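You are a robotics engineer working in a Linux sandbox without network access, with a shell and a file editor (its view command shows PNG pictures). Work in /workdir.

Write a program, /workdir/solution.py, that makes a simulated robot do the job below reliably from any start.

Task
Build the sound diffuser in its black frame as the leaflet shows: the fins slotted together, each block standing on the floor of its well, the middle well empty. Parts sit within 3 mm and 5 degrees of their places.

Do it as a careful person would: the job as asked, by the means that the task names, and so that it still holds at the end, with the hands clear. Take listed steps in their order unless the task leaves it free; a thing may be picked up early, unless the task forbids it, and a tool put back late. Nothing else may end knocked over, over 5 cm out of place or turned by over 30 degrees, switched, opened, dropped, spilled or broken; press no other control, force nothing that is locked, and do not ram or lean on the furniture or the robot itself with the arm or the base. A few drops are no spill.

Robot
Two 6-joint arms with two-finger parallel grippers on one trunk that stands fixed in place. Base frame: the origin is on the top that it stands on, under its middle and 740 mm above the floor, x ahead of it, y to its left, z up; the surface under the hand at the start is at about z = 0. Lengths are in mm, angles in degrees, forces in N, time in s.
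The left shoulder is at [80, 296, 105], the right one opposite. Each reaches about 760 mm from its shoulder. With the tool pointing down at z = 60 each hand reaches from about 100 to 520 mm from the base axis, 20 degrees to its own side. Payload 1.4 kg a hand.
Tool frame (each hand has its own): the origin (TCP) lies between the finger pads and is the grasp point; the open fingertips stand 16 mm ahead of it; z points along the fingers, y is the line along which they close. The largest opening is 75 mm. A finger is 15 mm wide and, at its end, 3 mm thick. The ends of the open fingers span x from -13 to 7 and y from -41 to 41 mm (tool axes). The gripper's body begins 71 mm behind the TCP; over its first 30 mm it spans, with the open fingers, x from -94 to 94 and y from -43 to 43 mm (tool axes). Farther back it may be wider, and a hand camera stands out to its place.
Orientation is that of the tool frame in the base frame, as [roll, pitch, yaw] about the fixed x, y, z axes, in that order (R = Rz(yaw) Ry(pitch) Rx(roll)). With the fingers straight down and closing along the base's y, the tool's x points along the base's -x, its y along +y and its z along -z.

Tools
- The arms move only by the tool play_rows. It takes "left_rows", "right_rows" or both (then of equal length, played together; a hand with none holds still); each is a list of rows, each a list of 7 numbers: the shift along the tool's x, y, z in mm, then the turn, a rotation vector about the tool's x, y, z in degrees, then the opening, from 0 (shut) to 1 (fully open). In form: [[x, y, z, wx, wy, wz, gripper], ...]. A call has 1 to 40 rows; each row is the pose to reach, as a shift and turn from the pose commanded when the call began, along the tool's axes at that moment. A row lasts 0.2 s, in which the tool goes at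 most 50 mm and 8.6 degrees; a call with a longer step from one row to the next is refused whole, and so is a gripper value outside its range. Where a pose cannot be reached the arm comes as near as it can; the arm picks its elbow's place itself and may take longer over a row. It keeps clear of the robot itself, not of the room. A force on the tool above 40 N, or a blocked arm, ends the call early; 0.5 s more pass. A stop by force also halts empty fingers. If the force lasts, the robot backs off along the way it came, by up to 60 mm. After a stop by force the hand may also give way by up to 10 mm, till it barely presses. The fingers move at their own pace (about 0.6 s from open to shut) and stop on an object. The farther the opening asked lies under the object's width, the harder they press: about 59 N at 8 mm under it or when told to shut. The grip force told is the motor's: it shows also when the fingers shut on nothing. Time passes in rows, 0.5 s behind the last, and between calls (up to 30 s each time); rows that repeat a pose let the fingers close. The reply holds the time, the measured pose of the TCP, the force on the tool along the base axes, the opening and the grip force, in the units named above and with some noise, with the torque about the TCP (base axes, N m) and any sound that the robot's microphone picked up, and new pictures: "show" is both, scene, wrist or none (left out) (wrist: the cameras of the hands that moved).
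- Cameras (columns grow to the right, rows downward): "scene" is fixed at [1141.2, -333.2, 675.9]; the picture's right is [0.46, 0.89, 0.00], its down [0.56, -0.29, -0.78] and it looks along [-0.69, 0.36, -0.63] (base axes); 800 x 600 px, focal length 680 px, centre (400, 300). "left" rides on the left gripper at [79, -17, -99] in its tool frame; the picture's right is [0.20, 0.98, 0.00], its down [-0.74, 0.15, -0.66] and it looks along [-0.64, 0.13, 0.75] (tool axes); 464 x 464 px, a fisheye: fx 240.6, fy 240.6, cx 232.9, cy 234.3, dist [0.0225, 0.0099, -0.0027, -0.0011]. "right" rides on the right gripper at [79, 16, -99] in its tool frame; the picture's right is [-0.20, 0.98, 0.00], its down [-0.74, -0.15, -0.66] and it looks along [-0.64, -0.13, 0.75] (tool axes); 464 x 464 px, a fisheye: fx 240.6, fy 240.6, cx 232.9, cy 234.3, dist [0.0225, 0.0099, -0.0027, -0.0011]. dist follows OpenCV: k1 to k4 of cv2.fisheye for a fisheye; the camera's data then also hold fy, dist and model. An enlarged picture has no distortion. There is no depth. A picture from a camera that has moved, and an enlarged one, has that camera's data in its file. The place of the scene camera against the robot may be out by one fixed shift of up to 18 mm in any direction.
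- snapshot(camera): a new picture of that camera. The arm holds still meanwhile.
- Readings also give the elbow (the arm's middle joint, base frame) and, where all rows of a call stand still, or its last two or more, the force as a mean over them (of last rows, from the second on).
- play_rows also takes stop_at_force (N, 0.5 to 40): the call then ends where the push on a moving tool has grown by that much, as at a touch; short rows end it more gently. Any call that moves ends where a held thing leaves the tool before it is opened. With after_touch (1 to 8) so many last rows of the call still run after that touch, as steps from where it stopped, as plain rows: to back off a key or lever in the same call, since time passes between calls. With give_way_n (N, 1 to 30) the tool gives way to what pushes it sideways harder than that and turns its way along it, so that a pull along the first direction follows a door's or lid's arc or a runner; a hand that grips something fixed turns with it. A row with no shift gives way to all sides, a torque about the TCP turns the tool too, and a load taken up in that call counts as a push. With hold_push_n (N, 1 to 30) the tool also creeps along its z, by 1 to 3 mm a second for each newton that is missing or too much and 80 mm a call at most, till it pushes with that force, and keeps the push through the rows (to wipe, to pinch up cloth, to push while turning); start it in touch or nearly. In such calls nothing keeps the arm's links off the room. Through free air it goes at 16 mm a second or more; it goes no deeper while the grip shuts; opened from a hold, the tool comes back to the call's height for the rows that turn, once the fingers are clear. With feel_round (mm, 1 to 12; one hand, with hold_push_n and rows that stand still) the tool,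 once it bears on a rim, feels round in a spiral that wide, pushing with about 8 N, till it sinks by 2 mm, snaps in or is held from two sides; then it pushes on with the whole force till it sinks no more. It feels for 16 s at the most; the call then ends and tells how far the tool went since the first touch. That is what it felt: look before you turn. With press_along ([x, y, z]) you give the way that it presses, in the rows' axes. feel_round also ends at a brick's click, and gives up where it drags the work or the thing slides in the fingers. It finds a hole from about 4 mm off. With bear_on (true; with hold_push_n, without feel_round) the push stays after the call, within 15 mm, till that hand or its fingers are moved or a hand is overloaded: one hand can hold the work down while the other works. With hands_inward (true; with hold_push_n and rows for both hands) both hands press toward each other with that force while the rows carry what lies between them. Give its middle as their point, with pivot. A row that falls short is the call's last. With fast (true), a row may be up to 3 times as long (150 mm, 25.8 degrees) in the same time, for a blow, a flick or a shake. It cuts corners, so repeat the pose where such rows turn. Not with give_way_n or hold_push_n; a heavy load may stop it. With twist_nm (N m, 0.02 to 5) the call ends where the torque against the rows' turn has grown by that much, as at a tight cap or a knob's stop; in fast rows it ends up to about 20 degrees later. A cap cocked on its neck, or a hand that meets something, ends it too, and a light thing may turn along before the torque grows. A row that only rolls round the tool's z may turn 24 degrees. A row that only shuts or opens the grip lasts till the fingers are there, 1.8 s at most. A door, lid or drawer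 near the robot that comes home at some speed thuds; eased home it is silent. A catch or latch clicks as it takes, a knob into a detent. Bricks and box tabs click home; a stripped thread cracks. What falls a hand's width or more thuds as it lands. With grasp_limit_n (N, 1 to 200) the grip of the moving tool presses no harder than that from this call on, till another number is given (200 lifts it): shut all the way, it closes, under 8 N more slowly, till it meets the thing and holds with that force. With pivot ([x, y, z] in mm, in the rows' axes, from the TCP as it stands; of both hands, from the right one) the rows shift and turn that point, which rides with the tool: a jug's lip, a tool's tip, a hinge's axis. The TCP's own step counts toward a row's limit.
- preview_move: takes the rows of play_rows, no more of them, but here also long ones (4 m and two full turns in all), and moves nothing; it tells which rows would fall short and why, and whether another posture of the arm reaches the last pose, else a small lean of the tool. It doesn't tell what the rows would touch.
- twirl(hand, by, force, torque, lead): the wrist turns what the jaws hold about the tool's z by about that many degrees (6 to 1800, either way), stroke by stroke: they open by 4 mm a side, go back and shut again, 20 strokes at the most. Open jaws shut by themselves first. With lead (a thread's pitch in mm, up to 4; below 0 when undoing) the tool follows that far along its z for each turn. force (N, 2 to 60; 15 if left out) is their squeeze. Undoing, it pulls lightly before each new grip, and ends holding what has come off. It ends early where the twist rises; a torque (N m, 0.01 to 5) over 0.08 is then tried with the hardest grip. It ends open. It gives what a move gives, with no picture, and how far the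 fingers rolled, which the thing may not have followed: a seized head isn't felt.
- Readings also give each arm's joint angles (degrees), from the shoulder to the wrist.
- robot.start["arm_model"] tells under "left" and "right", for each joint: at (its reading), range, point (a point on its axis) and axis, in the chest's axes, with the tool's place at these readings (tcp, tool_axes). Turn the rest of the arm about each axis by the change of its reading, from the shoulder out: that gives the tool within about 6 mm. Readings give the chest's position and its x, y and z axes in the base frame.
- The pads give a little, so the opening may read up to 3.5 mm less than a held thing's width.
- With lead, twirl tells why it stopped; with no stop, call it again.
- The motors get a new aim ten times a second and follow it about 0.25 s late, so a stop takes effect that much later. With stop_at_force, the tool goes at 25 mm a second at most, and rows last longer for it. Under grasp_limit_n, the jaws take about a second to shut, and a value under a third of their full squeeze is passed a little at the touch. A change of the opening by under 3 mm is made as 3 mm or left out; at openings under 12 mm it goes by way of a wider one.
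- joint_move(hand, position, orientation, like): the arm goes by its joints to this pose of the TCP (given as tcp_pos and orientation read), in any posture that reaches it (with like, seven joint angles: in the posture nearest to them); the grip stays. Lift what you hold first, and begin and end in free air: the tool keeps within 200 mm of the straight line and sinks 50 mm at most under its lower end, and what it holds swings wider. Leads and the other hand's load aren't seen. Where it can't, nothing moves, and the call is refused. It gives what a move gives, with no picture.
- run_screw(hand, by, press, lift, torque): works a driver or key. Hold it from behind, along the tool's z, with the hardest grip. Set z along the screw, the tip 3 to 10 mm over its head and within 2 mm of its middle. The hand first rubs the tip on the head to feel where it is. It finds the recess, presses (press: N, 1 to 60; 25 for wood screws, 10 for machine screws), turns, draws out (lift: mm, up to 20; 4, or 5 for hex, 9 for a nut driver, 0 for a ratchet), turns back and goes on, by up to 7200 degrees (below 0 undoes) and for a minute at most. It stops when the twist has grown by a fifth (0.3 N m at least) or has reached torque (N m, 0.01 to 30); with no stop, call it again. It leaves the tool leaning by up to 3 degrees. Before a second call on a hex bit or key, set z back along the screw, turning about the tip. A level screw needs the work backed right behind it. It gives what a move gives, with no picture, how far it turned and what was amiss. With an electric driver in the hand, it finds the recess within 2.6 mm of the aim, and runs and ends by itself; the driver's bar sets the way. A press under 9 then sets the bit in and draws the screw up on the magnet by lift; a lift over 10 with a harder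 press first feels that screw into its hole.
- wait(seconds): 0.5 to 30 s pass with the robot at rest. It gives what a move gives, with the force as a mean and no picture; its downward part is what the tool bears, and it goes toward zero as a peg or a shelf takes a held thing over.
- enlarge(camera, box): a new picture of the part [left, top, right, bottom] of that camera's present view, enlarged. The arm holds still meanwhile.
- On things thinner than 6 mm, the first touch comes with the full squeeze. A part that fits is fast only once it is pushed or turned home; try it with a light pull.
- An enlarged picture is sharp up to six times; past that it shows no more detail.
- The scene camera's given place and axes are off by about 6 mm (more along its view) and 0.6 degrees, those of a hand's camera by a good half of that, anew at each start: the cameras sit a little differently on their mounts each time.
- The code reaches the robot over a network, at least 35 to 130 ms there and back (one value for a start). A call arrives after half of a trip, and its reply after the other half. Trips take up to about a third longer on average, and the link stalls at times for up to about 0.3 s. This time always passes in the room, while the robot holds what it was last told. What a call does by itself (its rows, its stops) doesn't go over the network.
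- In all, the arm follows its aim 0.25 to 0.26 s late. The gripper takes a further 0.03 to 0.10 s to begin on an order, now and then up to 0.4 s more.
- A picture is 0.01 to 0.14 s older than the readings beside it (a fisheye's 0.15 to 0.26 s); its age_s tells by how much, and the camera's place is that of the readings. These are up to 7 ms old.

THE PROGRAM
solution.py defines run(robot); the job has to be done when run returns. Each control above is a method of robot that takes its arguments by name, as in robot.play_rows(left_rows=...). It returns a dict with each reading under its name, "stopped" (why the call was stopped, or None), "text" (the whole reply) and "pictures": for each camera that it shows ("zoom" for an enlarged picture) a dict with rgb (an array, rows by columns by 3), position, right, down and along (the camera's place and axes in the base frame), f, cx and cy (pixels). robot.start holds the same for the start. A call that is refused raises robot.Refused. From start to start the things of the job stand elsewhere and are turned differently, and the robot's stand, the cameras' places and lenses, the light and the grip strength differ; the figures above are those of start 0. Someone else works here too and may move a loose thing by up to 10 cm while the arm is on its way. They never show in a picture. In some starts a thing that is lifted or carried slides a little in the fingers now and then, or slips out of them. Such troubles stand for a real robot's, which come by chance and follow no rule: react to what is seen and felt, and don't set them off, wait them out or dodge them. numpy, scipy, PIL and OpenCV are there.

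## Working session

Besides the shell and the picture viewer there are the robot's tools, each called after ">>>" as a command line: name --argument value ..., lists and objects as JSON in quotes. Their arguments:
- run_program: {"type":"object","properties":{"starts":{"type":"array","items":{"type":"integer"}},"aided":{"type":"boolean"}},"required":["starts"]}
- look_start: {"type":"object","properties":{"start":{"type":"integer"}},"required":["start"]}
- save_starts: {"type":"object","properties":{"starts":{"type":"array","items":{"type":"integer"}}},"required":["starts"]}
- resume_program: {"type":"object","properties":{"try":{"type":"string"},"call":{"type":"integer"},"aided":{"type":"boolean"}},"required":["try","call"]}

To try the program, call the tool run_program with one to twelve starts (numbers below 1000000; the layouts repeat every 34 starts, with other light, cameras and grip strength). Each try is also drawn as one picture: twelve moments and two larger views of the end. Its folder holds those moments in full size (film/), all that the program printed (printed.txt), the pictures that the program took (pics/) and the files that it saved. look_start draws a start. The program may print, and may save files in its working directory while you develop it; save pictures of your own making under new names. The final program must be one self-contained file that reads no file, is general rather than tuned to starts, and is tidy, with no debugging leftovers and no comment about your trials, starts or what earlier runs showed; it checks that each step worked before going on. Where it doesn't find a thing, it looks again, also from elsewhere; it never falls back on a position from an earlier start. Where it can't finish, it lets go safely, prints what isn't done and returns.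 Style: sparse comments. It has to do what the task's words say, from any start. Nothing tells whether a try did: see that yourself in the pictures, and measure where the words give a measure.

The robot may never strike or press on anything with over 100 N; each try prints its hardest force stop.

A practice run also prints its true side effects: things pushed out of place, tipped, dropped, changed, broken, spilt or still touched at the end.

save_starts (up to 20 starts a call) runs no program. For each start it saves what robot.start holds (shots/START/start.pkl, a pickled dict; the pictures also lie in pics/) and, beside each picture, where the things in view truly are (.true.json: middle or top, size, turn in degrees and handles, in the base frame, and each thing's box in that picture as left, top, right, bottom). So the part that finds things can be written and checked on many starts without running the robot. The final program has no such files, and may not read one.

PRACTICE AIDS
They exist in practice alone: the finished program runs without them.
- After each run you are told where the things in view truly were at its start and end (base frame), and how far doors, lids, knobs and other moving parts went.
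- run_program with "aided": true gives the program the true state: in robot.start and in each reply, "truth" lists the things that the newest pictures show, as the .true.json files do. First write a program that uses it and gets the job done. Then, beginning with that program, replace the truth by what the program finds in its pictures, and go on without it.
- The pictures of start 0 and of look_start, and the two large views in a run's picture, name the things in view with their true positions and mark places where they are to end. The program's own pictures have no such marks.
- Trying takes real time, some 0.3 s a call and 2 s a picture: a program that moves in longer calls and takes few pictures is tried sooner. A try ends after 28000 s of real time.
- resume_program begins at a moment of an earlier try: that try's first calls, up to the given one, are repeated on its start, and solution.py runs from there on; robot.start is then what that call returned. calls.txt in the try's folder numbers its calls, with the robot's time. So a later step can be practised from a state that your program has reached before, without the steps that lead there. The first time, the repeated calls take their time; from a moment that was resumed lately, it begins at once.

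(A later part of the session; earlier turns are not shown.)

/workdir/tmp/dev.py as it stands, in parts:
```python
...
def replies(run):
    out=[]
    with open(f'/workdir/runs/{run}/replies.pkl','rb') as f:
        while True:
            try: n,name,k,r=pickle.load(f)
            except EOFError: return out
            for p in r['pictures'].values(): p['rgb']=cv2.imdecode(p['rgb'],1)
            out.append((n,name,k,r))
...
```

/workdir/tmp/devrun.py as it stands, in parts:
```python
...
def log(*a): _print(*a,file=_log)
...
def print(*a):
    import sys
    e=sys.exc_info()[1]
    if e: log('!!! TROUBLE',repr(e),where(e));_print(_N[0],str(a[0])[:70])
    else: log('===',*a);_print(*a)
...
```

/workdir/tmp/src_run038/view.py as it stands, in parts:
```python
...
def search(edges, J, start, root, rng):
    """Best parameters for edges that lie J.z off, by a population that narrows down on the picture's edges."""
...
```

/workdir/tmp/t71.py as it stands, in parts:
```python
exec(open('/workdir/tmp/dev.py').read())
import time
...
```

>>> run_program --starts '[136,137,138,139,140,143,145,146,147,148,149,150]'

```text
start 136: the program ran to its end; ended at 813 s after 384 calls; force stops 0; side effects: none; picture: runs/039_start136/film.png
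truly, at the start (base frame, mm): diffuser frame middle [489.0, -79.0, 18.0], turned 5.0 degrees; long fin middle [760.0, 37.0, 22.0], turned 0.0 degrees; long fin middle [760.0, 75.0, 22.0], turned 0.0 degrees; short fin middle [760.0, -115.0, 22.0], turned 0.0 degrees; short fin middle [760.0, -77.0, 22.0], turned 0.0 degrees; short fin middle [760.0, -39.0, 22.0], turned 0.0 degrees; short fin middle [760.0, -1.0, 22.0], turned 0.0 degrees; maple diffuser block middle [335.0, -172.0, 25.0], turned 7.0 degrees; maple diffuser block middle [269.0, -200.0, 25.0], turned 3.0 degrees; maple diffuser block middle [157.0, -147.0, 25.0], turned -20.0 degrees; maple diffuser block middle [313.0, -112.0, 25.0], turned 12.0 degrees; bamboo diffuser block middle [251.0, -53.0, 34.0], turned 0.0 degrees; bamboo diffuser block middle [193.0, -33.0, 34.0], turned -8.0 degrees; bamboo diffuser block middle [120.0, -29.0, 34.0], turned 9.0 degrees; padauk diffuser block middle [405.0, 77.0, 43.0], turned -14.0 degrees; padauk diffuser block middle [258.0, 27.0, 43.0], turned -8.0 degrees
truly, at the end (base frame, mm): diffuser frame middle [499.0, -92.0, 18.0], turned -5.0 degrees; long fin middle [501.0, -72.0, 35.0], turned -5.0 degrees; long fin middle [498.0, -112.0, 35.0], turned -4.0 degrees; short fin middle [561.0, -97.0, 35.0], turned 85.0 degrees; short fin middle [520.0, -94.0, 35.0], turned 85.0 degrees; short fin middle [479.0, -91.0, 35.0], turned 86.0 degrees; short fin middle [438.0, -87.0, 35.0], turned 86.0 degrees; maple diffuser block middle [461.0, -48.0, 43.0], turned -4.0 degrees; maple diffuser block middle [537.0, -136.0, 43.0], turned -5.0 degrees; maple diffuser block middle [581.0, -99.0, 43.0], turned -5.0 degrees; maple diffuser block middle [455.0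, -130.0, 43.0], turned -4.0 degrees; bamboo diffuser block middle [418.0, -86.0, 52.0], turned -94.0 degrees; bamboo diffuser block middle [496.0, -133.0, 52.0], turned -95.0 degrees; bamboo diffuser block middle [543.0, -54.0, 52.0], turned -95.0 degrees; padauk diffuser block middle [421.0, -45.0, 61.0], turned -95.0 degrees; padauk diffuser block middle [540.0, -95.0, 61.0], turned -95.0 degrees
The diffuser is built.

start 137: the program ran to its end; ended at 824 s after 384 calls; force stops 0; side effects: none; picture: runs/039_start137/film.png
truly, at the start (base frame, mm): diffuser frame middle [513.0, -19.0, 18.0], turned -5.0 degrees; long fin middle [760.0, 37.0, 22.0], turned 0.0 degrees; long fin middle [760.0, 75.0, 22.0], turned 0.0 degrees; short fin middle [760.0, -115.0, 22.0], turned 0.0 degrees; short fin middle [760.0, -77.0, 22.0], turned 0.0 degrees; short fin middle [760.0, -39.0, 22.0], turned 0.0 degrees; short fin middle [760.0, -1.0, 22.0], turned 0.0 degrees; maple diffuser block middle [310.0, -174.0, 25.0], turned 34.0 degrees; maple diffuser block middle [245.0, -181.0, 25.0], turned 0.0 degrees; maple diffuser block middle [173.0, -186.0, 25.0], turned 22.0 degrees; maple diffuser block middle [324.0, -103.0, 25.0], turned 17.0 degrees; bamboo diffuser block middle [273.0, -44.0, 34.0], turned -5.0 degrees; bamboo diffuser block middle [270.0, 88.0, 34.0], turned -35.0 degrees; bamboo diffuser block middle [123.0, -122.0, 34.0], turned -20.0 degrees; padauk diffuser block middle [338.0, 21.0, 43.0], turned -2.0 degrees; padauk diffuser block middle [280.0, 20.0, 43.0], turned -1.0 degrees
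truly, at the end (base frame, mm): diffuser frame middle [515.0, -25.0, 18.0], turned -9.0 degrees; long fin middle [518.0, -5.0, 35.0], turned -9.0 degrees; long fin middle [512.0, -45.0, 35.0], turned -9.0 degrees; short fin middle [576.0, -35.0, 35.0], turned 81.0 degrees; short fin middle [535.0, -28.0, 35.0], turned 81.0 degrees; short fin middle [495.0, -22.0, 35.0], turned 81.0 degrees; maple diffuser block middle [480.0, 22.0, 43.0], turned -8.0 degrees; maple diffuser block middle [548.0, -72.0, 43.0], turned -9.0 degrees; maple diffuser block middle [596.0, -38.0, 43.0], turned -99.0 degrees; maple diffuser block middle [468.0, -59.0, 43.0], turned -9.0 degrees; bamboo diffuser block middle [509.0, -66.0, 52.0], turned -99.0 degrees; bamboo diffuser block middle [434.0, -13.0, 52.0], turned -99.0 degrees; bamboo diffuser block middle [562.0, 9.0, 52.0], turned -10.0 degrees; padauk diffuser block middle [440.0, 28.0, 61.0], turned -99.0 degrees; padauk diffuser block middle [555.0, -32.0, 61.0], turned -9.0 degrees; padauk diffuser block middle [602.0, 3.0, 61.0], turned -100.0 degrees
The diffuser is built.

start 138: the program ran to its end; ended at 911 s after 427 calls; force stops 0; side effects: none; picture: runs/039_start138/film.png
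truly, at the start (base frame, mm): diffuser frame middle [499.0, -57.0, 18.0], turned -24.0 degrees; long fin middle [760.0, 37.0, 22.0], turned 0.0 degrees; long fin middle [760.0, 75.0, 22.0], turned 0.0 degrees; short fin middle [760.0, -115.0, 22.0], turned 0.0 degrees; short fin middle [760.0, -77.0, 22.0], turned 0.0 degrees; short fin middle [760.0, -39.0, 22.0], turned 0.0 degrees; short fin middle [760.0, -1.0, 22.0], turned 0.0 degrees; maple diffuser block middle [386.0, -212.0, 25.0], turned 22.0 degrees; maple diffuser block middle [267.0, -203.0, 25.0], turned -11.0 degrees; maple diffuser block middle [220.0, -137.0, 25.0], turned -14.0 degrees; maple diffuser block middle [329.0, -20.0, 25.0], turned 14.0 degrees; bamboo diffuser block middle [270.0, -52.0, 34.0], turned 0.0 degrees; bamboo diffuser block middle [184.0, -17.0, 34.0], turned 18.0 degrees; bamboo diffuser block middle [127.0, -152.0, 34.0], turned -20.0 degrees; padauk diffuser block middle [319.0, 42.0, 43.0], turned 7.0 degrees; padauk diffuser block middle [253.0, 28.0, 43.0], turned 4.0 degrees
truly, at the end (base frame, mm): diffuser frame middle [531.0, -79.0, 18.0], turned -26.0 degrees; long fin middle [539.0, -60.0, 35.0], turned -26.0 degrees; long fin middle [522.0, -97.0, 35.0], turned -26.0 degrees; short fin middle [586.0, -106.0, 35.0], turned 64.0 degrees; short fin middle [549.0, -88.0, 35.0], turned 64.0 degrees; short fin middle [512.0, -70.0, 35.0], turned 64.0 degrees; short fin middle [475.0, -52.0, 35.0], turned 64.0 degrees; maple diffuser block middle [511.0, -24.0, 43.0], turned -26.0 degrees; maple diffuser block middle [604.0, -115.0, 43.0], turned -26.0 degrees; maple diffuser block middle [549.0, -134.0, 43.0], turned -116.0 degrees; maple diffuser block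 middle [475.0, -98.0, 43.0], turned -116.0 degrees; bamboo diffuser block middle [457.0, -42.0, 52.0], turned -117.0 degrees; bamboo diffuser block middle [512.0, -116.0, 52.0], turned -116.0 degrees; bamboo diffuser block middle [585.0, -60.0, 52.0], turned -26.0 degrees; padauk diffuser block middle [567.0, -97.0, 61.0], turned -117.0 degrees; padauk diffuser block middle [622.0, -79.0, 61.0], turned -116.0 degrees
11 Setback: a maple part is not where it was
308 Setback: stopped in row 1 (right hand): the held thing left the tool; 
416 Setback: the frame is not where it was
The diffuser is built.

start 139: the program ran to its end; ended at 867 s after 409 calls; force stops 0; side effects: none; picture: runs/039_start139/film.png
truly, at the start (base frame, mm): diffuser frame middle [515.0, -78.0, 18.0], turned -8.0 degrees; long fin middle [760.0, 37.0, 22.0], turned 0.0 degrees; long fin middle [760.0, 75.0, 22.0], turned 0.0 degrees; short fin middle [760.0, -115.0, 22.0], turned 0.0 degrees; short fin middle [760.0, -77.0, 22.0], turned 0.0 degrees; short fin middle [760.0, -39.0, 22.0], turned 0.0 degrees; short fin middle [760.0, -1.0, 22.0], turned 0.0 degrees; maple diffuser block middle [345.0, -199.0, 25.0], turned 19.0 degrees; maple diffuser block middle [262.0, -204.0, 25.0], turned 14.0 degrees; maple diffuser block middle [331.0, -140.0, 25.0], turned -1.0 degrees; maple diffuser block middle [350.0, -75.0, 25.0], turned 10.0 degrees; bamboo diffuser block middle [268.0, -27.0, 34.0], turned -3.0 degrees; bamboo diffuser block middle [210.0, -44.0, 34.0], turned 0.0 degrees; bamboo diffuser block middle [106.0, -127.0, 34.0], turned 29.0 degrees; padauk diffuser block middle [327.0, 48.0, 43.0], turned -7.0 degrees; padauk diffuser block middle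 [259.0, 54.0, 43.0], turned -10.0 degrees
truly, at the end (base frame, mm): diffuser frame middle [515.0, -81.0, 18.0], turned -12.0 degrees; long fin middle [519.0, -61.0, 35.0], turned -12.0 degrees; long fin middle [511.0, -101.0, 35.0], turned -12.0 degrees; short fin middle [575.0, -94.0, 35.0], turned 77.0 degrees; short fin middle [534.0, -86.0, 35.0], turned 78.0 degrees; short fin middle [495.0, -77.0, 35.0], turned 78.0 degrees; short fin middle [455.0, -68.0, 35.0], turned 78.0 degrees; maple diffuser block middle [595.0, -99.0, 43.0], turned -102.0 degrees; maple diffuser block middle [545.0, -130.0, 43.0], turned -12.0 degrees; maple diffuser block middle [483.0, -33.0, 43.0], turned -12.0 degrees; maple diffuser block middle [466.0, -113.0, 43.0], turned -12.0 degrees; bamboo diffuser block middle [435.0, -64.0, 52.0], turned -102.0 degrees; bamboo diffuser block middle [506.0, -121.0, 52.0], turned -12.0 degrees; bamboo diffuser block middle [563.0, -50.0, 52.0], turned -103.0 degrees; padauk diffuser block middle [443.0, -24.0, 61.0], turned -102.0 degrees; padauk diffuser block middle [555.0, -90.0, 61.0], turned -102.0 degrees
315 Setback: stopped in row 2 (right hand): the held thing left the tool; 
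The diffuser is built.

start 140: the program ran to its end; ended at 804 s after 377 calls; force stops 0; side effects: none; picture: runs/039_start140/film.png
truly, at the start (base frame, mm): diffuser frame middle [490.0, -86.0, 18.0], turned 8.0 degrees; long fin middle [760.0, 37.0, 22.0], turned 0.0 degrees; long fin middle [760.0, 75.0, 22.0], turned 0.0 degrees; short fin middle [760.0, -115.0, 22.0], turned 0.0 degrees; short fin middle [760.0, -77.0, 22.0], turned 0.0 degrees; short fin middle [760.0, -39.0, 22.0], turned 0.0 degrees; short fin middle [760.0, -1.0, 22.0], turned 0.0 degrees; maple diffuser block middle [330.0, -97.0, 25.0], turned 4.0 degrees; maple diffuser block middle [247.0, -199.0, 25.0], turned 0.0 degrees; maple diffuser block middle [180.0, -110.0, 25.0], turned 36.0 degrees; maple diffuser block middle [315.0, -156.0, 25.0], turned 10.0 degrees; bamboo diffuser block middle [270.0, -53.0, 34.0], turned 13.0 degrees; bamboo diffuser block middle [193.0, -23.0, 34.0], turned -33.0 degrees; bamboo diffuser block middle [104.0, -90.0, 34.0], turned 14.0 degrees; padauk diffuser block middle [385.0, 40.0, 43.0], turned 4.0 degrees; padauk diffuser block middle [265.0, 30.0, 43.0], turned -31.0 degrees
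truly, at the end (base frame, mm): diffuser frame middle [501.0, -95.0, 18.0], turned -5.0 degrees; long fin middle [503.0, -75.0, 35.0], turned -5.0 degrees; long fin middle [499.0, -116.0, 35.0], turned -5.0 degrees; short fin middle [521.0, -97.0, 35.0], turned 85.0 degrees; short fin middle [480.0, -94.0, 35.0], turned 85.0 degrees; short fin middle [439.0, -90.0, 35.0], turned 85.0 degrees; maple diffuser block middle [456.0, -133.0, 43.0], turned -5.0 degrees; maple diffuser block middle [583.0, -103.0, 43.0], turned -6.0 degrees; maple diffuser block middle [537.0, -140.0, 43.0], turned -5.0 degrees; maple diffuser block middle [463.0, -51.0, 43.0], turned -5.0 degrees; bamboo diffuser block middle [419.0, -88.0, 52.0], turned -5.0 degrees; bamboo diffuser block middle [497.0, -136.0, 52.0], turned -95.0 degrees; bamboo diffuser block middle [545.0, -58.0, 52.0], turned -96.0 degrees; padauk diffuser block middle [423.0, -48.0, 61.0], turned -5.0 degrees; padauk diffuser block middle [541.0, -100.0, 61.0], turned -95.0 degrees; padauk diffuser block middle [586.0, -63.0, 61.0], turned -5.0 degrees
The diffuser is built.

start 143: the program ran to its end; ended at 1192 s after 574 calls; force stops 0; side effects: none; picture: runs/039_start143/film.png
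truly, at the start (base frame, mm): diffuser frame middle [512.0, -30.0, 18.0], turned 9.0 degrees; long fin middle [760.0, 37.0, 22.0], turned 0.0 degrees; long fin middle [760.0, 75.0, 22.0], turned 0.0 degrees; short fin middle [760.0, -115.0, 22.0], turned 0.0 degrees; short fin middle [760.0, -77.0, 22.0], turned 0.0 degrees; short fin middle [760.0, -39.0, 22.0], turned 0.0 degrees; short fin middle [760.0, -1.0, 22.0], turned 0.0 degrees; maple diffuser block middle [411.0, -215.0, 25.0], turned 32.0 degrees; maple diffuser block middle [297.0, -174.0, 25.0], turned -25.0 degrees; maple diffuser block middle [204.0, -163.0, 25.0], turned -2.0 degrees; maple diffuser block middle [327.0, -75.0, 25.0], turned 4.0 degrees; bamboo diffuser block middle [269.0, -49.0, 34.0], turned 4.0 degrees; bamboo diffuser block middle [181.0, -28.0, 34.0], turned 4.0 degrees; bamboo diffuser block middle [112.0, -80.0, 34.0], turned -34.0 degrees; padauk diffuser block middle [322.0, 60.0, 43.0], turned 13.0 degrees; padauk diffuser block middle [256.0, 90.0, 43.0], turned 13.0 degrees
truly, at the end (base frame, mm): diffuser frame middle [484.0, -218.0, 18.0], turned -10.0 degrees; long fin middle [488.0, -198.0, 35.0], turned -10.0 degrees; long fin middle [481.0, -238.0, 35.0], turned -10.0 degrees; short fin middle [545.0, -228.0, 35.0], turned 80.0 degrees; short fin middle [504.0, -221.0, 35.0], turned 80.0 degrees; short fin middle [464.0, -215.0, 35.0], turned 80.0 degrees; short fin middle [424.0, -208.0, 35.0], turned 80.0 degrees; maple diffuser block middle [565.0, -232.0, 43.0], turned -100.0 degrees; maple diffuser block middle [451.0, -170.0, 43.0], turned -100.0 degrees; maple diffuser block middle [518.0, -266.0, 43.0], turned -99.0 degrees; maple diffuser block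 middle [437.0, -252.0, 43.0], turned -10.0 degrees; bamboo diffuser block middle [296.0, -147.0, 34.0], turned 122.0 degrees; bamboo diffuser block middle [477.0, -259.0, 52.0], turned -99.0 degrees; bamboo diffuser block middle [531.0, -184.0, 52.0], turned -100.0 degrees; padauk diffuser block middle [322.0, 60.0, 43.0], turned 13.0 degrees; padauk diffuser block middle [256.0, 90.0, 43.0], turned 13.0 degrees
207 Setback: a maple part is not where it was
298 Setback: stopped in row 4 (right hand): the held thing left the tool; 
333 Setback: a bamboo block does not go in
372 Setback: a bamboo block does not go in
411 Setback: a bamboo block does not go in
450 Setback: a bamboo block does not go in
489 Setback: a bamboo block does not go in
528 Setback: a bamboo block does not go in
567 Setback: a bamboo block does not go in
Not done. Parts still to be placed: 1 bamboo, 3 padauk, 4 walnut

start 145: the program ran to its end; ended at 432 s after 190 calls; force stops 0; side effects: none; picture: runs/039_start145/film.png
truly, at the start (base frame, mm): diffuser frame middle [542.0, -76.0, 18.0], turned 6.0 degrees; long fin middle [760.0, 35.0, 22.0], turned 0.0 degrees; long fin middle [761.0, 77.0, 25.0], turned 0.0 degrees; short fin middle [760.0, -115.0, 22.0], turned 0.0 degrees; short fin middle [760.0, -77.0, 22.0], turned 0.0 degrees; short fin middle [760.0, -39.0, 22.0], turned 0.0 degrees; short fin middle [760.0, -1.0, 22.0], turned 0.0 degrees; maple diffuser block middle [379.0, -151.0, 25.0], turned 20.0 degrees; maple diffuser block middle [214.0, -19.0, 25.0], turned -6.0 degrees; maple diffuser block middle [180.0, -191.0, 25.0], turned 17.0 degrees; maple diffuser block middle [340.0, -47.0, 25.0], turned 12.0 degrees; bamboo diffuser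 block middle [276.0, -36.0, 34.0], turned 7.0 degrees; bamboo diffuser block middle [299.0, -169.0, 34.0], turned 19.0 degrees; bamboo diffuser block middle [107.0, 14.0, 34.0], turned 19.0 degrees; padauk diffuser block middle [356.0, 28.0, 43.0], turned 5.0 degrees; padauk diffuser block middle [296.0, 22.0, 43.0], turned 7.0 degrees
truly, at the end (base frame, mm): diffuser frame middle [486.0, -222.0, 18.0], turned -10.0 degrees; long fin middle [489.0, -201.0, 35.0], turned -10.0 degrees; long fin middle [761.0, 77.0, 25.0], turned 0.0 degrees; short fin middle [760.0, -115.0, 22.0], turned 0.0 degrees; short fin middle [760.0, -77.0, 22.0], turned 0.0 degrees; short fin middle [760.0, -39.0, 22.0], turned 0.0 degrees; short fin middle [760.0, -1.0, 22.0], turned 0.0 degrees; maple diffuser block middle [149.0, -93.0, 25.0], turned 67.0 degrees; maple diffuser block middle [214.0, -19.0, 25.0], turned -6.0 degrees; maple diffuser block middle [180.0, -191.0, 25.0], turned 17.0 degrees; maple diffuser block middle [340.0, -47.0, 25.0], turned 12.0 degrees; bamboo diffuser block middle [276.0, -36.0, 34.0], turned 7.0 degrees; bamboo diffuser block middle [299.0, -169.0, 34.0], turned 19.0 degrees; bamboo diffuser block middle [107.0, 14.0, 34.0], turned 19.0 degrees; padauk diffuser block middle [356.0, 28.0, 43.0], turned 5.0 degrees; padauk diffuser block middle [296.0, 22.0, 43.0], turned 7.0 degrees
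62 Setback: a long part is not where it was
80 Setback: no long part is to be seen
98 Setback: no long part is to be seen
116 Setback: no long part is to be seen
134 Setback: no long part is to be seen
152 Setback: no long part is to be seen
170 Setback: no long part is to be seen
188 Setback: no long part is to be seen
Not done. Parts still to be placed: 1 long, 4 short, 4 maple, 3 bamboo, 3 padauk, 4 walnut

start 146: the program ran to its end; ended at 4709 s after 3179 calls; force stops 0; side effects: none; picture: runs/039_start146/film.png
truly, at the start (base frame, mm): diffuser frame middle [522.0, -17.0, 18.0], turned 1.0 degrees; long fin middle [760.0, 37.0, 22.0], turned 0.0 degrees; long fin middle [760.0, 75.0, 22.0], turned 0.0 degrees; short fin middle [760.0, -115.0, 22.0], turned 0.0 degrees; short fin middle [760.0, -77.0, 22.0], turned 0.0 degrees; short fin middle [760.0, -39.0, 22.0], turned 0.0 degrees; short fin middle [760.0, -1.0, 22.0], turned 0.0 degrees; maple diffuser block middle [418.0, -200.0, 25.0], turned 4.0 degrees; maple diffuser block middle [338.0, -184.0, 25.0], turned -10.0 degrees; maple diffuser block middle [308.0, -115.0, 25.0], turned 8.0 degrees; maple diffuser block middle [418.0, -135.0, 25.0], turned -18.0 degrees; bamboo diffuser block middle [251.0, -12.0, 34.0], turned 6.0 degrees; bamboo diffuser block middle [194.0, -26.0, 34.0], turned -6.0 degrees; bamboo diffuser block middle [86.0, 16.0, 34.0], turned 27.0 degrees; padauk diffuser block middle [320.0, 21.0, 43.0], turned 8.0 degrees; padauk diffuser block middle [338.0, 88.0, 43.0], turned 3.0 degrees
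truly, at the end (base frame, mm): diffuser frame middle [484.0, -213.0, 18.0], turned -10.0 degrees; long fin middle [487.0, -193.0, 35.0], turned -10.0 degrees; long fin middle [480.0, -234.0, 35.0], turned -10.0 degrees; short fin middle [544.0, -224.0, 35.0], turned 80.0 degrees; short fin middle [504.0, -217.0, 35.0], turned 80.0 degrees; short fin middle [463.0, -210.0, 35.0], turned 80.0 degrees; short fin middle [423.0, -203.0, 35.0], turned 80.0 degrees; maple diffuser block middle [565.0, -227.0, 43.0], turned -100.0 degrees; maple diffuser block middle [450.0, -166.0, 43.0], turned -10.0 degrees; maple diffuser block middle [436.0, -246.0, 43.0], turned -10.0 degrees; maple diffuser block middle [517.0, -261.0, 43.0], turned -10.0 degrees; bamboo diffuser block middle [476.0, -254.0, 52.0], turned -100.0 degrees; bamboo diffuser block middle [531.0, -180.0, 52.0], turned -100.0 degrees; bamboo diffuser block middle [480.0, -108.0, 18.0], turned 93.0 degrees; padauk diffuser block middle [223.0, -41.0, 43.0], turned -121.0 degrees; padauk diffuser block middle [290.0, -109.0, 43.0], turned -138.0 degrees
273 Setback: stopped in row 26 (right hand): the held thing left the tool;
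1135 Setback: stopped in row 3 (right hand): the held thing left the tool; 
1224 Setback: stopped in row 5 (right hand): the held thing left the tool; 
1390 Setback: stopped in row 2 (right hand): the held thing left the tool; 
1456 Setback: stopped in row 2 (right hand): the held thing left the tool; 
1912 Setback: stopped in row 2 (right hand): the held thing left the tool; 
2709 Setback: stopped in row 1 (right hand): the held thing left the tool; 
2986 Setback: stopped in row 1 (right hand): the held thing left the tool; 
3172 Setback: stopped in row 2 (right hand): the held thing left the tool; 
Not done. Parts still to be placed: 1 bamboo, 3 padauk, 4 walnut

start 147: the program ran to its end; ended at 900 s after 420 calls; force stops 0; side effects: none; picture: runs/039_start147/film.png
truly, at the start (base frame, mm): diffuser frame middle [498.0, -49.0, 18.0], turned -18.0 degrees; long fin middle [760.0, 37.0, 22.0], turned 0.0 degrees; long fin middle [760.0, 75.0, 22.0], turned 0.0 degrees; short fin middle [760.0, -115.0, 22.0], turned 0.0 degrees; short fin middle [760.0, -77.0, 22.0], turned 0.0 degrees; short fin middle [760.0, -39.0, 22.0], turned 0.0 degrees; short fin middle [760.0, -1.0, 22.0], turned 0.0 degrees; maple diffuser block middle [315.0, -181.0, 25.0], turned -17.0 degrees; maple diffuser block middle [254.0, -128.0, 25.0], turned -11.0 degrees; maple diffuser block middle [152.0, -17.0, 25.0], turned 31.0 degrees; maple diffuser block middle [331.0, -43.0, 25.0], turned 4.0 degrees; bamboo diffuser block middle [272.0, -38.0, 34.0], turned 10.0 degrees; bamboo diffuser block middle [215.0, 13.0, 34.0], turned 5.0 degrees; bamboo diffuser block middle [130.0, -85.0, 34.0], turned -34.0 degrees; padauk diffuser block middle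 [331.0, 24.0, 43.0], turned -6.0 degrees; padauk diffuser block middle [267.0, 78.0, 43.0], turned -9.0 degrees
truly, at the end (base frame, mm): diffuser frame middle [527.0, -66.0, 18.0], turned -23.0 degrees; long fin middle [534.0, -48.0, 35.0], turned -23.0 degrees; long fin middle [518.0, -85.0, 35.0], turned -23.0 degrees; short fin middle [583.0, -91.0, 35.0], turned 67.0 degrees; short fin middle [545.0, -75.0, 35.0], turned 67.0 degrees; short fin middle [508.0, -59.0, 35.0], turned 67.0 degrees; short fin middle [470.0, -43.0, 35.0], turned 67.0 degrees; maple diffuser block middle [547.0, -120.0, 43.0], turned -24.0 degrees; maple diffuser block middle [602.0, -100.0, 43.0], turned -113.0 degrees; maple diffuser block middle [505.0, -12.0, 43.0], turned -23.0 degrees; maple diffuser block middle [472.0, -88.0, 43.0], turned -23.0 degrees; bamboo diffuser block middle [510.0, -104.0, 52.0], turned -23.0 degrees; bamboo diffuser block middle [451.0, -35.0, 52.0], turned -113.0 degrees; bamboo diffuser block middle [580.0, -45.0, 52.0], turned -114.0 degrees; padauk diffuser block middle [618.0, -62.0, 61.0], turned -114.0 degrees; padauk diffuser block middle [467.0, 3.0, 61.0], turned -113.0 degrees
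409 Setback: the frame is not where it was
The diffuser is built.

start 148: the program ran to its end; ended at 801 s after 383 calls; force stops 0; side effects: none; picture: runs/039_start148/film.png
truly, at the start (base frame, mm): diffuser frame middle [516.0, -17.0, 18.0], turned -3.0 degrees; long fin middle [760.0, 37.0, 22.0], turned 0.0 degrees; long fin middle [760.0, 75.0, 22.0], turned 0.0 degrees; short fin middle [760.0, -115.0, 22.0], turned 0.0 degrees; short fin middle [760.0, -77.0, 22.0], turned 0.0 degrees; short fin middle [760.0, -39.0, 22.0], turned 0.0 degrees; short fin middle [760.0, -1.0, 22.0], turned 0.0 degrees; maple diffuser block middle [345.0, -130.0, 25.0], turned -28.0 degrees; maple diffuser block middle [264.0, -160.0, 25.0], turned 15.0 degrees; maple diffuser block middle [276.0, -230.0, 25.0], turned 6.0 degrees; maple diffuser block middle [353.0, -40.0, 25.0], turned 3.0 degrees; bamboo diffuser block middle [274.0, -44.0, 34.0], turned -3.0 degrees; bamboo diffuser block middle [192.0, -31.0, 34.0], turned -37.0 degrees; bamboo diffuser block middle [96.0, -54.0, 34.0], turned -20.0 degrees; padauk diffuser block middle [325.0, 28.0, 43.0], turned -10.0 degrees; padauk diffuser block middle [258.0, 48.0, 43.0], turned 15.0 degrees
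truly, at the end (base frame, mm): diffuser frame middle [514.0, -20.0, 18.0], turned -7.0 degrees; long fin middle [517.0, 0.0, 35.0], turned -7.0 degrees; long fin middle [512.0, -41.0, 35.0], turned -7.0 degrees; short fin middle [575.0, -29.0, 35.0], turned 82.0 degrees; short fin middle [534.0, -23.0, 35.0], turned 82.0 degrees; short fin middle [494.0, -18.0, 35.0], turned 83.0 degrees; short fin middle [453.0, -13.0, 35.0], turned 83.0 degrees; maple diffuser block middle [478.0, 26.0, 43.0], turned -7.0 degrees; maple diffuser block middle [549.0, -66.0, 43.0], turned -8.0 degrees; maple diffuser block middle [596.0, -31.0, 43.0], turned -8.0 degrees; maple diffuser block middle [468.0, -56.0, 43.0], turned -98.0 degrees; bamboo diffuser block middle [432.0, -10.0, 52.0], turned -97.0 degrees; bamboo diffuser block middle [509.0, -61.0, 52.0], turned -97.0 degrees; bamboo diffuser block middle [560.0, 15.0, 52.0], turned -98.0 degrees; padauk diffuser block middle [554.0, -26.0, 61.0], turned -98.0 degrees; padauk diffuser block middle [601.0, 9.0, 61.0], turned -98.0 degrees
The diffuser is built.

start 149: the program ran to its end; ended at 421 s after 200 calls; force stops 0; side effects: none; picture: runs/039_start149/film.png
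truly, at the start (base frame, mm): diffuser frame middle [504.0, -54.0, 18.0], turned -11.0 degrees; long fin middle [760.0, 37.0, 22.0], turned 0.0 degrees; long fin middle [760.0, 75.0, 22.0], turned 0.0 degrees; short fin middle [760.0, -115.0, 22.0], turned 0.0 degrees; short fin middle [760.0, -77.0, 22.0], turned 0.0 degrees; short fin middle [760.0, -39.0, 22.0], turned 0.0 degrees; short fin middle [760.0, -1.0, 22.0], turned 0.0 degrees; maple diffuser block middle [333.0, -147.0, 25.0], turned -11.0 degrees; maple diffuser block middle [327.0, -208.0, 25.0], turned -5.0 degrees; maple diffuser block middle [211.0, -159.0, 25.0], turned -13.0 degrees; maple diffuser block middle [335.0, -61.0, 25.0], turned 5.0 degrees; bamboo diffuser block middle [261.0, -50.0, 34.0], turned 14.0 degrees; bamboo diffuser block middle [185.0, -55.0, 34.0], turned -11.0 degrees; bamboo diffuser block middle [93.0, -118.0, 34.0], turned 40.0 degrees; padauk diffuser block middle [339.0, 24.0, 43.0], turned 9.0 degrees; padauk diffuser block middle [275.0, 41.0, 43.0], turned 2.0 degrees
truly, at the end (base frame, mm): diffuser frame middle [479.0, -226.0, 18.0], turned -13.0 degrees; long fin middle [484.0, -206.0, 35.0], turned -13.0 degrees; long fin middle [756.0, 75.0, 22.0], turned 0.0 degrees; short fin middle [760.0, -115.0, 22.0], turned 0.0 degrees; short fin middle [760.0, -77.0, 22.0], turned 0.0 degrees; short fin middle [760.0, -39.0, 22.0], turned 0.0 degrees; short fin middle [760.0, -1.0, 22.0], turned 0.0 degrees; maple diffuser block middle [333.0, -147.0, 25.0], turned -11.0 degrees; maple diffuser block middle [327.0, -208.0, 25.0], turned -5.0 degrees; maple diffuser block middle [211.0, -159.0, 25.0], turned -13.0 degrees; maple diffuser block middle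 [335.0, -61.0, 25.0], turned 5.0 degrees; bamboo diffuser block middle [261.0, -50.0, 34.0], turned 14.0 degrees; bamboo diffuser block middle [185.0, -55.0, 34.0], turned -11.0 degrees; bamboo diffuser block middle [93.0, -118.0, 34.0], turned 40.0 degrees; padauk diffuser block middle [339.0, 24.0, 43.0], turned 9.0 degrees; padauk diffuser block middle [275.0, 41.0, 43.0], turned 2.0 degrees
26 Setback: something is in the way
71 Setback: stopped in row 7 (right hand): the held thing left the tool; 
90 Setback: no long part is to be seen
108 Setback: no long part is to be seen
126 Setback: no long part is to be seen
144 Setback: no long part is to be seen
162 Setback: no long part is to be seen
180 Setback: no long part is to be seen
198 Setback: no long part is to be seen
Not done. Parts still to be placed: 1 long, 4 short, 4 maple, 3 bamboo, 3 padauk, 4 walnut

start 150: the program ran to its end; ended at 662 s after 313 calls; force stops 0; side effects: none; picture: runs/039_start150/film.png
truly, at the start (base frame, mm): diffuser frame middle [495.0, -33.0, 18.0], turned 2.0 degrees; long fin middle [760.0, 37.0, 22.0], turned 0.0 degrees; long fin middle [760.0, 75.0, 22.0], turned 0.0 degrees; short fin middle [760.0, -115.0, 22.0], turned 0.0 degrees; short fin middle [760.0, -77.0, 22.0], turned 0.0 degrees; short fin middle [760.0, -39.0, 22.0], turned 0.0 degrees; short fin middle [760.0, -1.0, 22.0], turned 0.0 degrees; maple diffuser block middle [399.0, -239.0, 25.0], turned -7.0 degrees; maple diffuser block middle [365.0, -159.0, 25.0], turned 25.0 degrees; maple diffuser block middle [297.0, -107.0, 25.0], turned 8.0 degrees; maple diffuser block middle [333.0, -39.0, 25.0], turned 5.0 degrees; bamboo diffuser block middle [258.0, -52.0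, 34.0], turned 4.0 degrees; bamboo diffuser block middle [289.0, -170.0, 34.0], turned -34.0 degrees; bamboo diffuser block middle [109.0, -133.0, 34.0], turned 29.0 degrees; padauk diffuser block middle [338.0, 24.0, 43.0], turned -7.0 degrees; padauk diffuser block middle [252.0, 39.0, 43.0], turned -1.0 degrees
truly, at the end (base frame, mm): diffuser frame middle [478.0, -220.0, 18.0], turned -12.0 degrees; long fin middle [482.0, -201.0, 35.0], turned -12.0 degrees; long fin middle [474.0, -241.0, 35.0], turned -12.0 degrees; short fin middle [538.0, -233.0, 35.0], turned 78.0 degrees; short fin middle [498.0, -225.0, 35.0], turned 78.0 degrees; short fin middle [458.0, -216.0, 35.0], turned 78.0 degrees; short fin middle [497.0, -359.0, 2.0], turned -7.0 degrees; maple diffuser block middle [211.0, -134.0, 25.0], turned 51.0 degrees; maple diffuser block middle [166.0, -44.0, 25.0], turned 72.0 degrees; maple diffuser block middle [297.0, -107.0, 25.0], turned 8.0 degrees; maple diffuser block middle [333.0, -39.0, 25.0], turned 5.0 degrees; bamboo diffuser block middle [256.0, -52.0, 34.0], turned 1.0 degrees; bamboo diffuser block middle [289.0, -170.0, 34.0], turned -34.0 degrees; bamboo diffuser block middle [109.0, -133.0, 34.0], turned 29.0 degrees; padauk diffuser block middle [338.0, 24.0, 43.0], turned -7.0 degrees; padauk diffuser block middle [252.0, 39.0, 43.0], turned -1.0 degrees
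47 Setback: something is in the way
189 Setback: the arm fell short
202 Setback: the arm fell short
221 Setback: no short part is to be seen
239 Setback: no short part is to be seen
257 Setback: no short part is to be seen
275 Setback: no short part is to be seen
293 Setback: no short part is to be seen
311 Setback: no short part is to be seen
Not done. Parts still to be placed: 1 short, 4 maple, 3 bamboo, 3 padauk, 4 walnut
```

```bash
cd /workdir && cp -r src tmp/src_run039; c(){ cut -c1-${1:-150} | sed 's/  */ /g'; }; echo 149; grep -B9 "!!! TROUBLE Trouble('something" runs/039_start149/log.txt | c; grep -B10 "!!! TROUBLE Trouble('stopped" runs/039_start149/log.txt | c; grep "seek long" runs/039_start149/log.txt | sed -n 2,8p | c 330; echo 150;  grep -B5 "!!! TROUBLE Trouble('something" runs/039_start150/log.txt | c;  grep -B9 "!!! TROUBLE Trouble('the arm" runs/039_start150/log.txt | c 190
```

```text
149
#22 t46 play_rows 1 F [-2.2 -0.2 1.4] gap 3.1 57.5 
#23 t50 play_rows 16 F [ 6.5 4.3 -1.3] gap 3.1 57.3 
 line to [616.25 33.06 95.62] miss [ 0.19 -5.07 -12.02] [-0.92 1.4 -0.12]
=== stand_fin ('long', array([720.52, 26.18, 48.26])) [ 482.1 -347.25 0. ]
#24 t55 play_rows 21 F [-1.2 1.3 3.6] gap 3.1 57.3 
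#25 t57 play_rows 8 F [-7. 1. 11.7] gap 3.1 56.8 
 line to [ 378.84 -331.71 33.49] miss [11.74 -1.07 19.75] [-0.52 -4.09 0.15]
#26 t58 play_rows 3 F [ 0. -1. -4.] gap 3.1 56.7 
 line to [ 390.59 -332.78 83.24] miss [-1.46 -0.3 0.42] [-0.01 -0. -0.17]
!!! TROUBLE Trouble('something is in the way') g:1731 fill_grooves:1555 g:1731 stand_fin:1499 set_down:1260
#67 look at [632.22 64.23 62.21]
 fit rack q0.49 n302 [-0.37 -0.68 0.45] [ 0.26 -0.26 0.08]
 fit long q0.53 n21 [-0.49 0.12 0.1 ] [0.07 0.03 0.08]
#68 t135 play_rows 6 F [-1.9 0. 0.2] gap 23.8 0.0 
 line to [641. 67.41 43.29] miss [-1.92 2.99 2. ] [ 0.2 -0.28 0.03]
#69 t137 play_rows 7 F [-6.7 -4.7 -0.4] gap 23.8 0.1 
 line to [652. 67.41 38.29] miss [-0.93 -0.27 2.03] [ 0.26 -0.27 0. ]
 crept miss [-0.93 -0.27 2.03] [ 0.26 -0.27 0. ] stretch 6.5
#70 t138 play_rows 1 F [-5.3 -1.8 0.3] gap 3.7 56.9 
#71 t140 play_rows 19 F [ 0.1 -0.5 0. ] gap 0.0 43.5 stopped in row 7 (right hand): the held thing left the tool; the commanded pose is now the meas
!!! TROUBLE Trouble('stopped in row 7 (right hand): the held thing left the tool; the commanded pose is now the measured one') draw_fin:1492 line:1684
 seek long False 12 12 12 15 16 15 15 16 17 18 17 17 19 20 21 22 28 28 29 32 42 41 36 30 from [-90. 57. 5.] to [-90. 57. 5.] [0. 0. 0.]
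 seek long False 0 from [ 481.45 -348.2 0. ] to [ 481.45 -348.2 0. ] [ 0. 0. -8.55]
 seek long False 0 0 0 0 0 0 0 0 0 0 0 0 0 0 0 0 0 0 0 0 0 0 0 0 from [-90. 57. 5.] to [-90. 57. 5.] [0. 0. 0.]
 seek long False 0 from [ 481.06 -348.19 0. ] to [ 481.06 -348.19 0. ] [ 0. 0. -8.59]
 seek long False 2 0 0 0 0 0 0 0 0 0 0 0 16 18 20 20 21 24 25 28 30 0 0 0 from [-90. 57. 5.] to [-90. 57. 5.] [0. 0. 0.]
 seek long False 0 from [ 481.31 -348.14 0. ] to [ 481.31 -348.14 0. ] [ 0. 0. -8.58]
 seek long False 2 from [ 0. -20.5 18. ] to [ 0. -20.5 18. ] [0. 0. 0.]
150
#45 t103 play_rows 22 F [-1. 1.8 4.3] gap 3.0 52.5 
#46 t106 play_rows 9 F [-2.3 2.5 6.1] gap 3.0 53.2 
 line to [ 365.18 -327.38 33.54] miss [14.89 -0.78 20.74] [-0.25 -5.21 0.01]
#47 t107 play_rows 3 F [ 2.4 1.5 -4.2] gap 3.0 53.3 
 line to [ 380.07 -328.16 84.28] miss [-2.52 0.6 0.76] [0.06 0.12 0.13]
!!! TROUBLE Trouble('something is in the way') g:1731 fill_grooves:1555 g:1731 stand_fin:1499 set_down:1260
 crept miss [-0.02 0.29 -1.59] [-0.07 0.05 0.16] stretch 7.3
#185 t369 play_rows 1 F [-7.2 -4.2 1.4] gap 3.0 53.5 
#186 t373 play_rows 16 F [ 9.4 5. -0.2] gap 3.0 52.7 
 line to [641.3 -0.56 95.5 ] miss [-0.05 -3.8 -9.73] [-0.64 1.19 -0.1 ]
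=== stand_fin ('short', array([705.09, -5.27, 54.09])) [ 467.46 -343.14 0. ]
#187 t377 play_rows 18 F [0.1 1.6 3.8] gap 3.0 53.2 
#188 t379 play_rows 7 F [-0.4 1.1 3.8] gap 3.0 53.4 
 line to [ 404.77 -333.89 32.25] miss [11.26 -0.61 14.19] [-0.34 -3.66 0.17]
#189 t380 play_rows 1 F [0.1 0.2 0.4] gap 13.0 0.0 
!!! TROUBLE Trouble('the arm fell short') g:1731 stand_fin:1499 set_down:1262 grip:976 play:913
--
 fit walnut q0.00 n0 [0. 0. 0.] [0. 0. 0.]
=== survey missing [] not upright [('short', array([558.09, -58.07, 198.21]))] frame [ 461.56 -219.99]
=== saved 199 survey
=== put_down ('short', array([558.09, -58.07, 198.21]))
=== stand_fin ('short', array([558.09, -58.07, 198.21])) [ 467.55 -343.26 0. ]
#200 t407 play_rows 19 F [-1.2 1.2 1.6] gap 2.7 53.6 
#201 t409 play_rows 7 F [-1.3 0.6 5.5] gap 2.7 52.2 
 line to [ 404.86 -334.01 32.25] miss [10.87 -0.82 15.71] [-0.42 -3.85 0.05]
#202 t410 play_rows 1 F [ 0.3 1.3 -0.5] gap 12.7 0.1 
!!! TROUBLE Trouble('the arm fell short') g:1731 stand_fin:1499 set_down:1262 grip:976 play:913
```

```bash
cd /workdir && cat > tmp/t72.py <<'E'
import re,glob,sys,numpy as np
num=lambda s:[float(x) for x in re.findall(r'-?\d+\.?\d*',s)]
rows=[]
for f in sorted(sum((glob.glob(f'/workdir/runs/{r}_start*/log.txt') for r in sys.argv[1:]),[])):
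    out=[]
    for part in open(f).read().split('=== draw_fin')[1:]:
        part=re.split('=== grip_middle|!!!',part)[0]
        cr=re.search(r'crept miss (\[.*?\])',part);gaps=re.findall(r'gap ([\d.]+)',part[cr.end():]) if cr else []
        ls=re.findall(r'line to \[.*?\] miss (\[.*?\]) (\[.*?\])',part[cr.end():]) if cr else []
        if len(ls)<2: out.append(f'{part[3]} c{num(cr[1])[2]:.0f} g{gaps[0]} LOST' if cr else 'X');continue
        out.append(f'{part[3]} c{num(cr[1])[2]:.0f} g{float(gaps[0]):.1f} d{num(ls[0][0])[2]:.0f} s{num(ls[1][0])[2]:.0f}')
    print(f.split('/')[-2][9:],' | '.join(out))
E
python tmp/t72.py 038 039; python - <<'E'
exec(open('/workdir/tmp/dev.py').read())
for n,name,k,r in replies('039_start150'):
    if n==189: print(r['text'][:700])
E
```

```text
121 l c1 g3.4 d-10 s2 | l c1 g4.4 d-6 s1 | s c2 g3.1 d-8 s3 | s c2 g3.1 d-6 s2 | s c2 g3.1 d-8 s2 | s c1 g3.7 d-7 s2
122 l c2 g3.2 d-7 s3 | l c2 g3.8 d-12 s2 | s c2 g3.0 d-6 s4 | s c1 g3.0 d-7 s7 | s c-3 g3.2 d-7 s1 | s c3 g3.2 d-6 s1
124 l c1 g3.0 d-12 s3 | l c-3 g3.6 d-11 s3 | s c2 g3.0 d-8 s4 | s c-3 g3.0 d-9 s5 | s c-2 g3.3 d-8 s3 | s c1 g3.3 d-6 s3
125 l c-7 g3.2 d-7 s1 | l c2 g4.1 d1 s2 | s c2 g3.1 d-4 s4 | s c1 g3.1 d-5 s4 | s c2 g3.1 d-9 s3 | s c2 g3.2 d-8 s4
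126 l c1 g2.9 d-7 s2 | l c2 g3.6 d-7 s2 | s c2 g3.1 d-3 s4 | s c-6 g3.1 d-6 s1 | s c-4 g3.1 d-5 s2 | s c-10 g3.4 d-6 s3
127 l c-9 g3.2 d-5 s2 | l c2 g3.2 d-10 s2 | s c1 g3.2 d-6 s4 | s c1 g3.1 d-9 s3 | s c1 g3.2 d-9 s3 | s c0 g3.1 d-8 s3
128 l c1 g3.2 d-7 s4 | l c2 g3.7 d-11 s3 | s c2 g3.0 d-7 s3 | s c-1 g3.0 d-4 s2 | s c1 g3.0 d-6 s3 | s c2 g3.0 d-8 s2
129 l c2 g2.9 d-10 s2 | l c2 g3.5 d-7 s2 | s c2 g3.2 d-9 s3 | s c2 g2.9 d-9 s4 | s c0 g3.2 d-8 s3 | s c2 g3.2 d-6 s3
130 l c2 g3.0 d-11 s3 | l c2 g3.2 d-7 s2 | s c2 g3.0 d-6 s4 | s c2 g3.2 d-7 s4 | s c-7 g3.2 d-7 s3 | s c-3 g3.0 d-7 s2
131 l c-1 g3.2 d-9 s4 | l c-0 g4.0 d-8 s3 | s c2 g3.2 d-7 s4 | s c2 g3.2 d-6 s8 | s c-3 g3.2 d-5 s2 | s c2 g3.2 d-4 s3
132 l c2 g3.2 d-11 s2 | l c2 g3.6 d-4 s2 | s c2 g3.0 d-5 s2 | s c2 g3.0 d-11 s2 | s c1 g3.0 d-9 s2 | s c2 g3.0 d-10 s3
134 l c1 g3.2 d-12 s4 | l c2 g4.4 d-10 s5 | s c0 g3.2 d-5 s2 | s c1 g3.2 d-7 s1 | s c0 g3.2 d-8 s2 | s c-1 g4.4 d-4 s5
136 l c2 g3.0 d-8 s2 | l c0 g3.6 d-11 s2 | s c2 g3.1 d-6 s3 | s c2 g3.0 d-8 s4 | s c0 g3.1 d-8 s3 | s c-1 g3.4 d-9 s3
137 l c2 g3.1 d-10 s2 | l c2 g4.4 d-8 s4 | s c2 g3.1 d-4 s3 | s c-3 g3.1 d-5 s2 | s c2 g3.1 d-6 s2 | s c-1 g4.8 d-3 s6
138 l c2 g3.5 d-11 s4 | l c1 g4.5 d-9 s2 | s c2 g3.0 d-6 s5 | s c1 g3.0 d-7 s3 | s c0 g3.2 d-8 s2 | s c0 g3.8 d-8 s2
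139 l c2 g3.2 d-8 s5 | l c2 g3.6 d-10 s3 | s c2 g3.2 d-9 s4 | s c2 g3.2 d-12 s4 | s c1 g3.2 d-10 s2 | s c2 g3.2 d-7 s3
140 l c2 g3.1 d-6 s3 | l c2 g3.9 d-8 s3 | s c2 g3.1 d-9 s4 | s c-2 g3.2 d-8 s3 | s c2 g3.0 d-5 s3 | s c0 g3.2 d-6 s2
143 l c-1 g3.4 d-13 s4 | l c-5 g4.2 d-13 s4 | s c2 g3.0 d-5 s3 | s c1 g3.0 d-10 s2 | s c2 g3.4 d-7 s2 | s c0 g4.9 d-2 s5
145 l c1 g3.2 d-12 s3 | X
146 l c-1 g3.0 d-6 s2 | l c-3 g3.6 d-6 s1 | s c1 g3.0 d-6 s3 | s c-5 g3.0 d-7 s1 | s c1 g3.0 d-6 s8 | s c2 g3.3 d-8 s4
147 l c-1 g3.1 d-6 s2 | l c-5 g3.9 d-4 s4 | s c3 g3.1 d-6 s5 | s c1 g3.2 d-7 s4 | s c0 g3.1 d-2 s4 | s c1 g3.2 d-5 s3
148 l c-3 g3.0 d-6 s7 | l c2 g3.6 d-7 s2 | s c2 g3.0 d-5 s4 | s c-3 g3.2 d-10 s4 | s c1 g3.0 d-7 s3 | s c-10 g3.4 d-7 s3
149 l c2 g3.1 d-12 s20 | l c2 g3.7 LOST
150 l c2 g3.0 d-9 s21 | l c2 g3.0 d-5 s4 | s c1 g3.0 d-7 s5 | s c1 g3.0 d-6 s5 | s c1 g3.0 d-6 s5 | s c-2 g3.0 d-10 s14
t: 380.4
left_tcp_pos: [359.6, 320.4, 398.7]
left_orientation: [-180.0, 54.9, -179.8]
left_ft_force: [0.2, 0.0, 0.0]
left_mean force: [-0.27, 0.0, 0.2]
left_ft_torque: [0.01, 0.03, 0.03]
left_finger_gap: 75.1
left_gripper_force: 0.0
left_joint angles: [-6.0, -7.7, 0.0, 56.6, 76.5, 85.2, -3.4]
left_elbow: [44.8, 297.8, 367.0]
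right_tcp_pos: [430.3, -334.4, 63.0]
right_orientation: [-179.0, 64.6, 174.2]
right_ft_force: [0.1, 0.2, 0.4]
right_mean force: [0.87, 0.39, 0.48]
right_ft_torque: [0.02, 0.02, -0.02]
right_finger_gap: 13.0
right_gripper_force: 0.0
right_joint angles: [-4.3, -9.0, 0.0, 152.1, -27.7, 92.3, 0.6]
right_elbow: [38.9, -298.0, 366.1]
right hand out of reach, approached as far 
```

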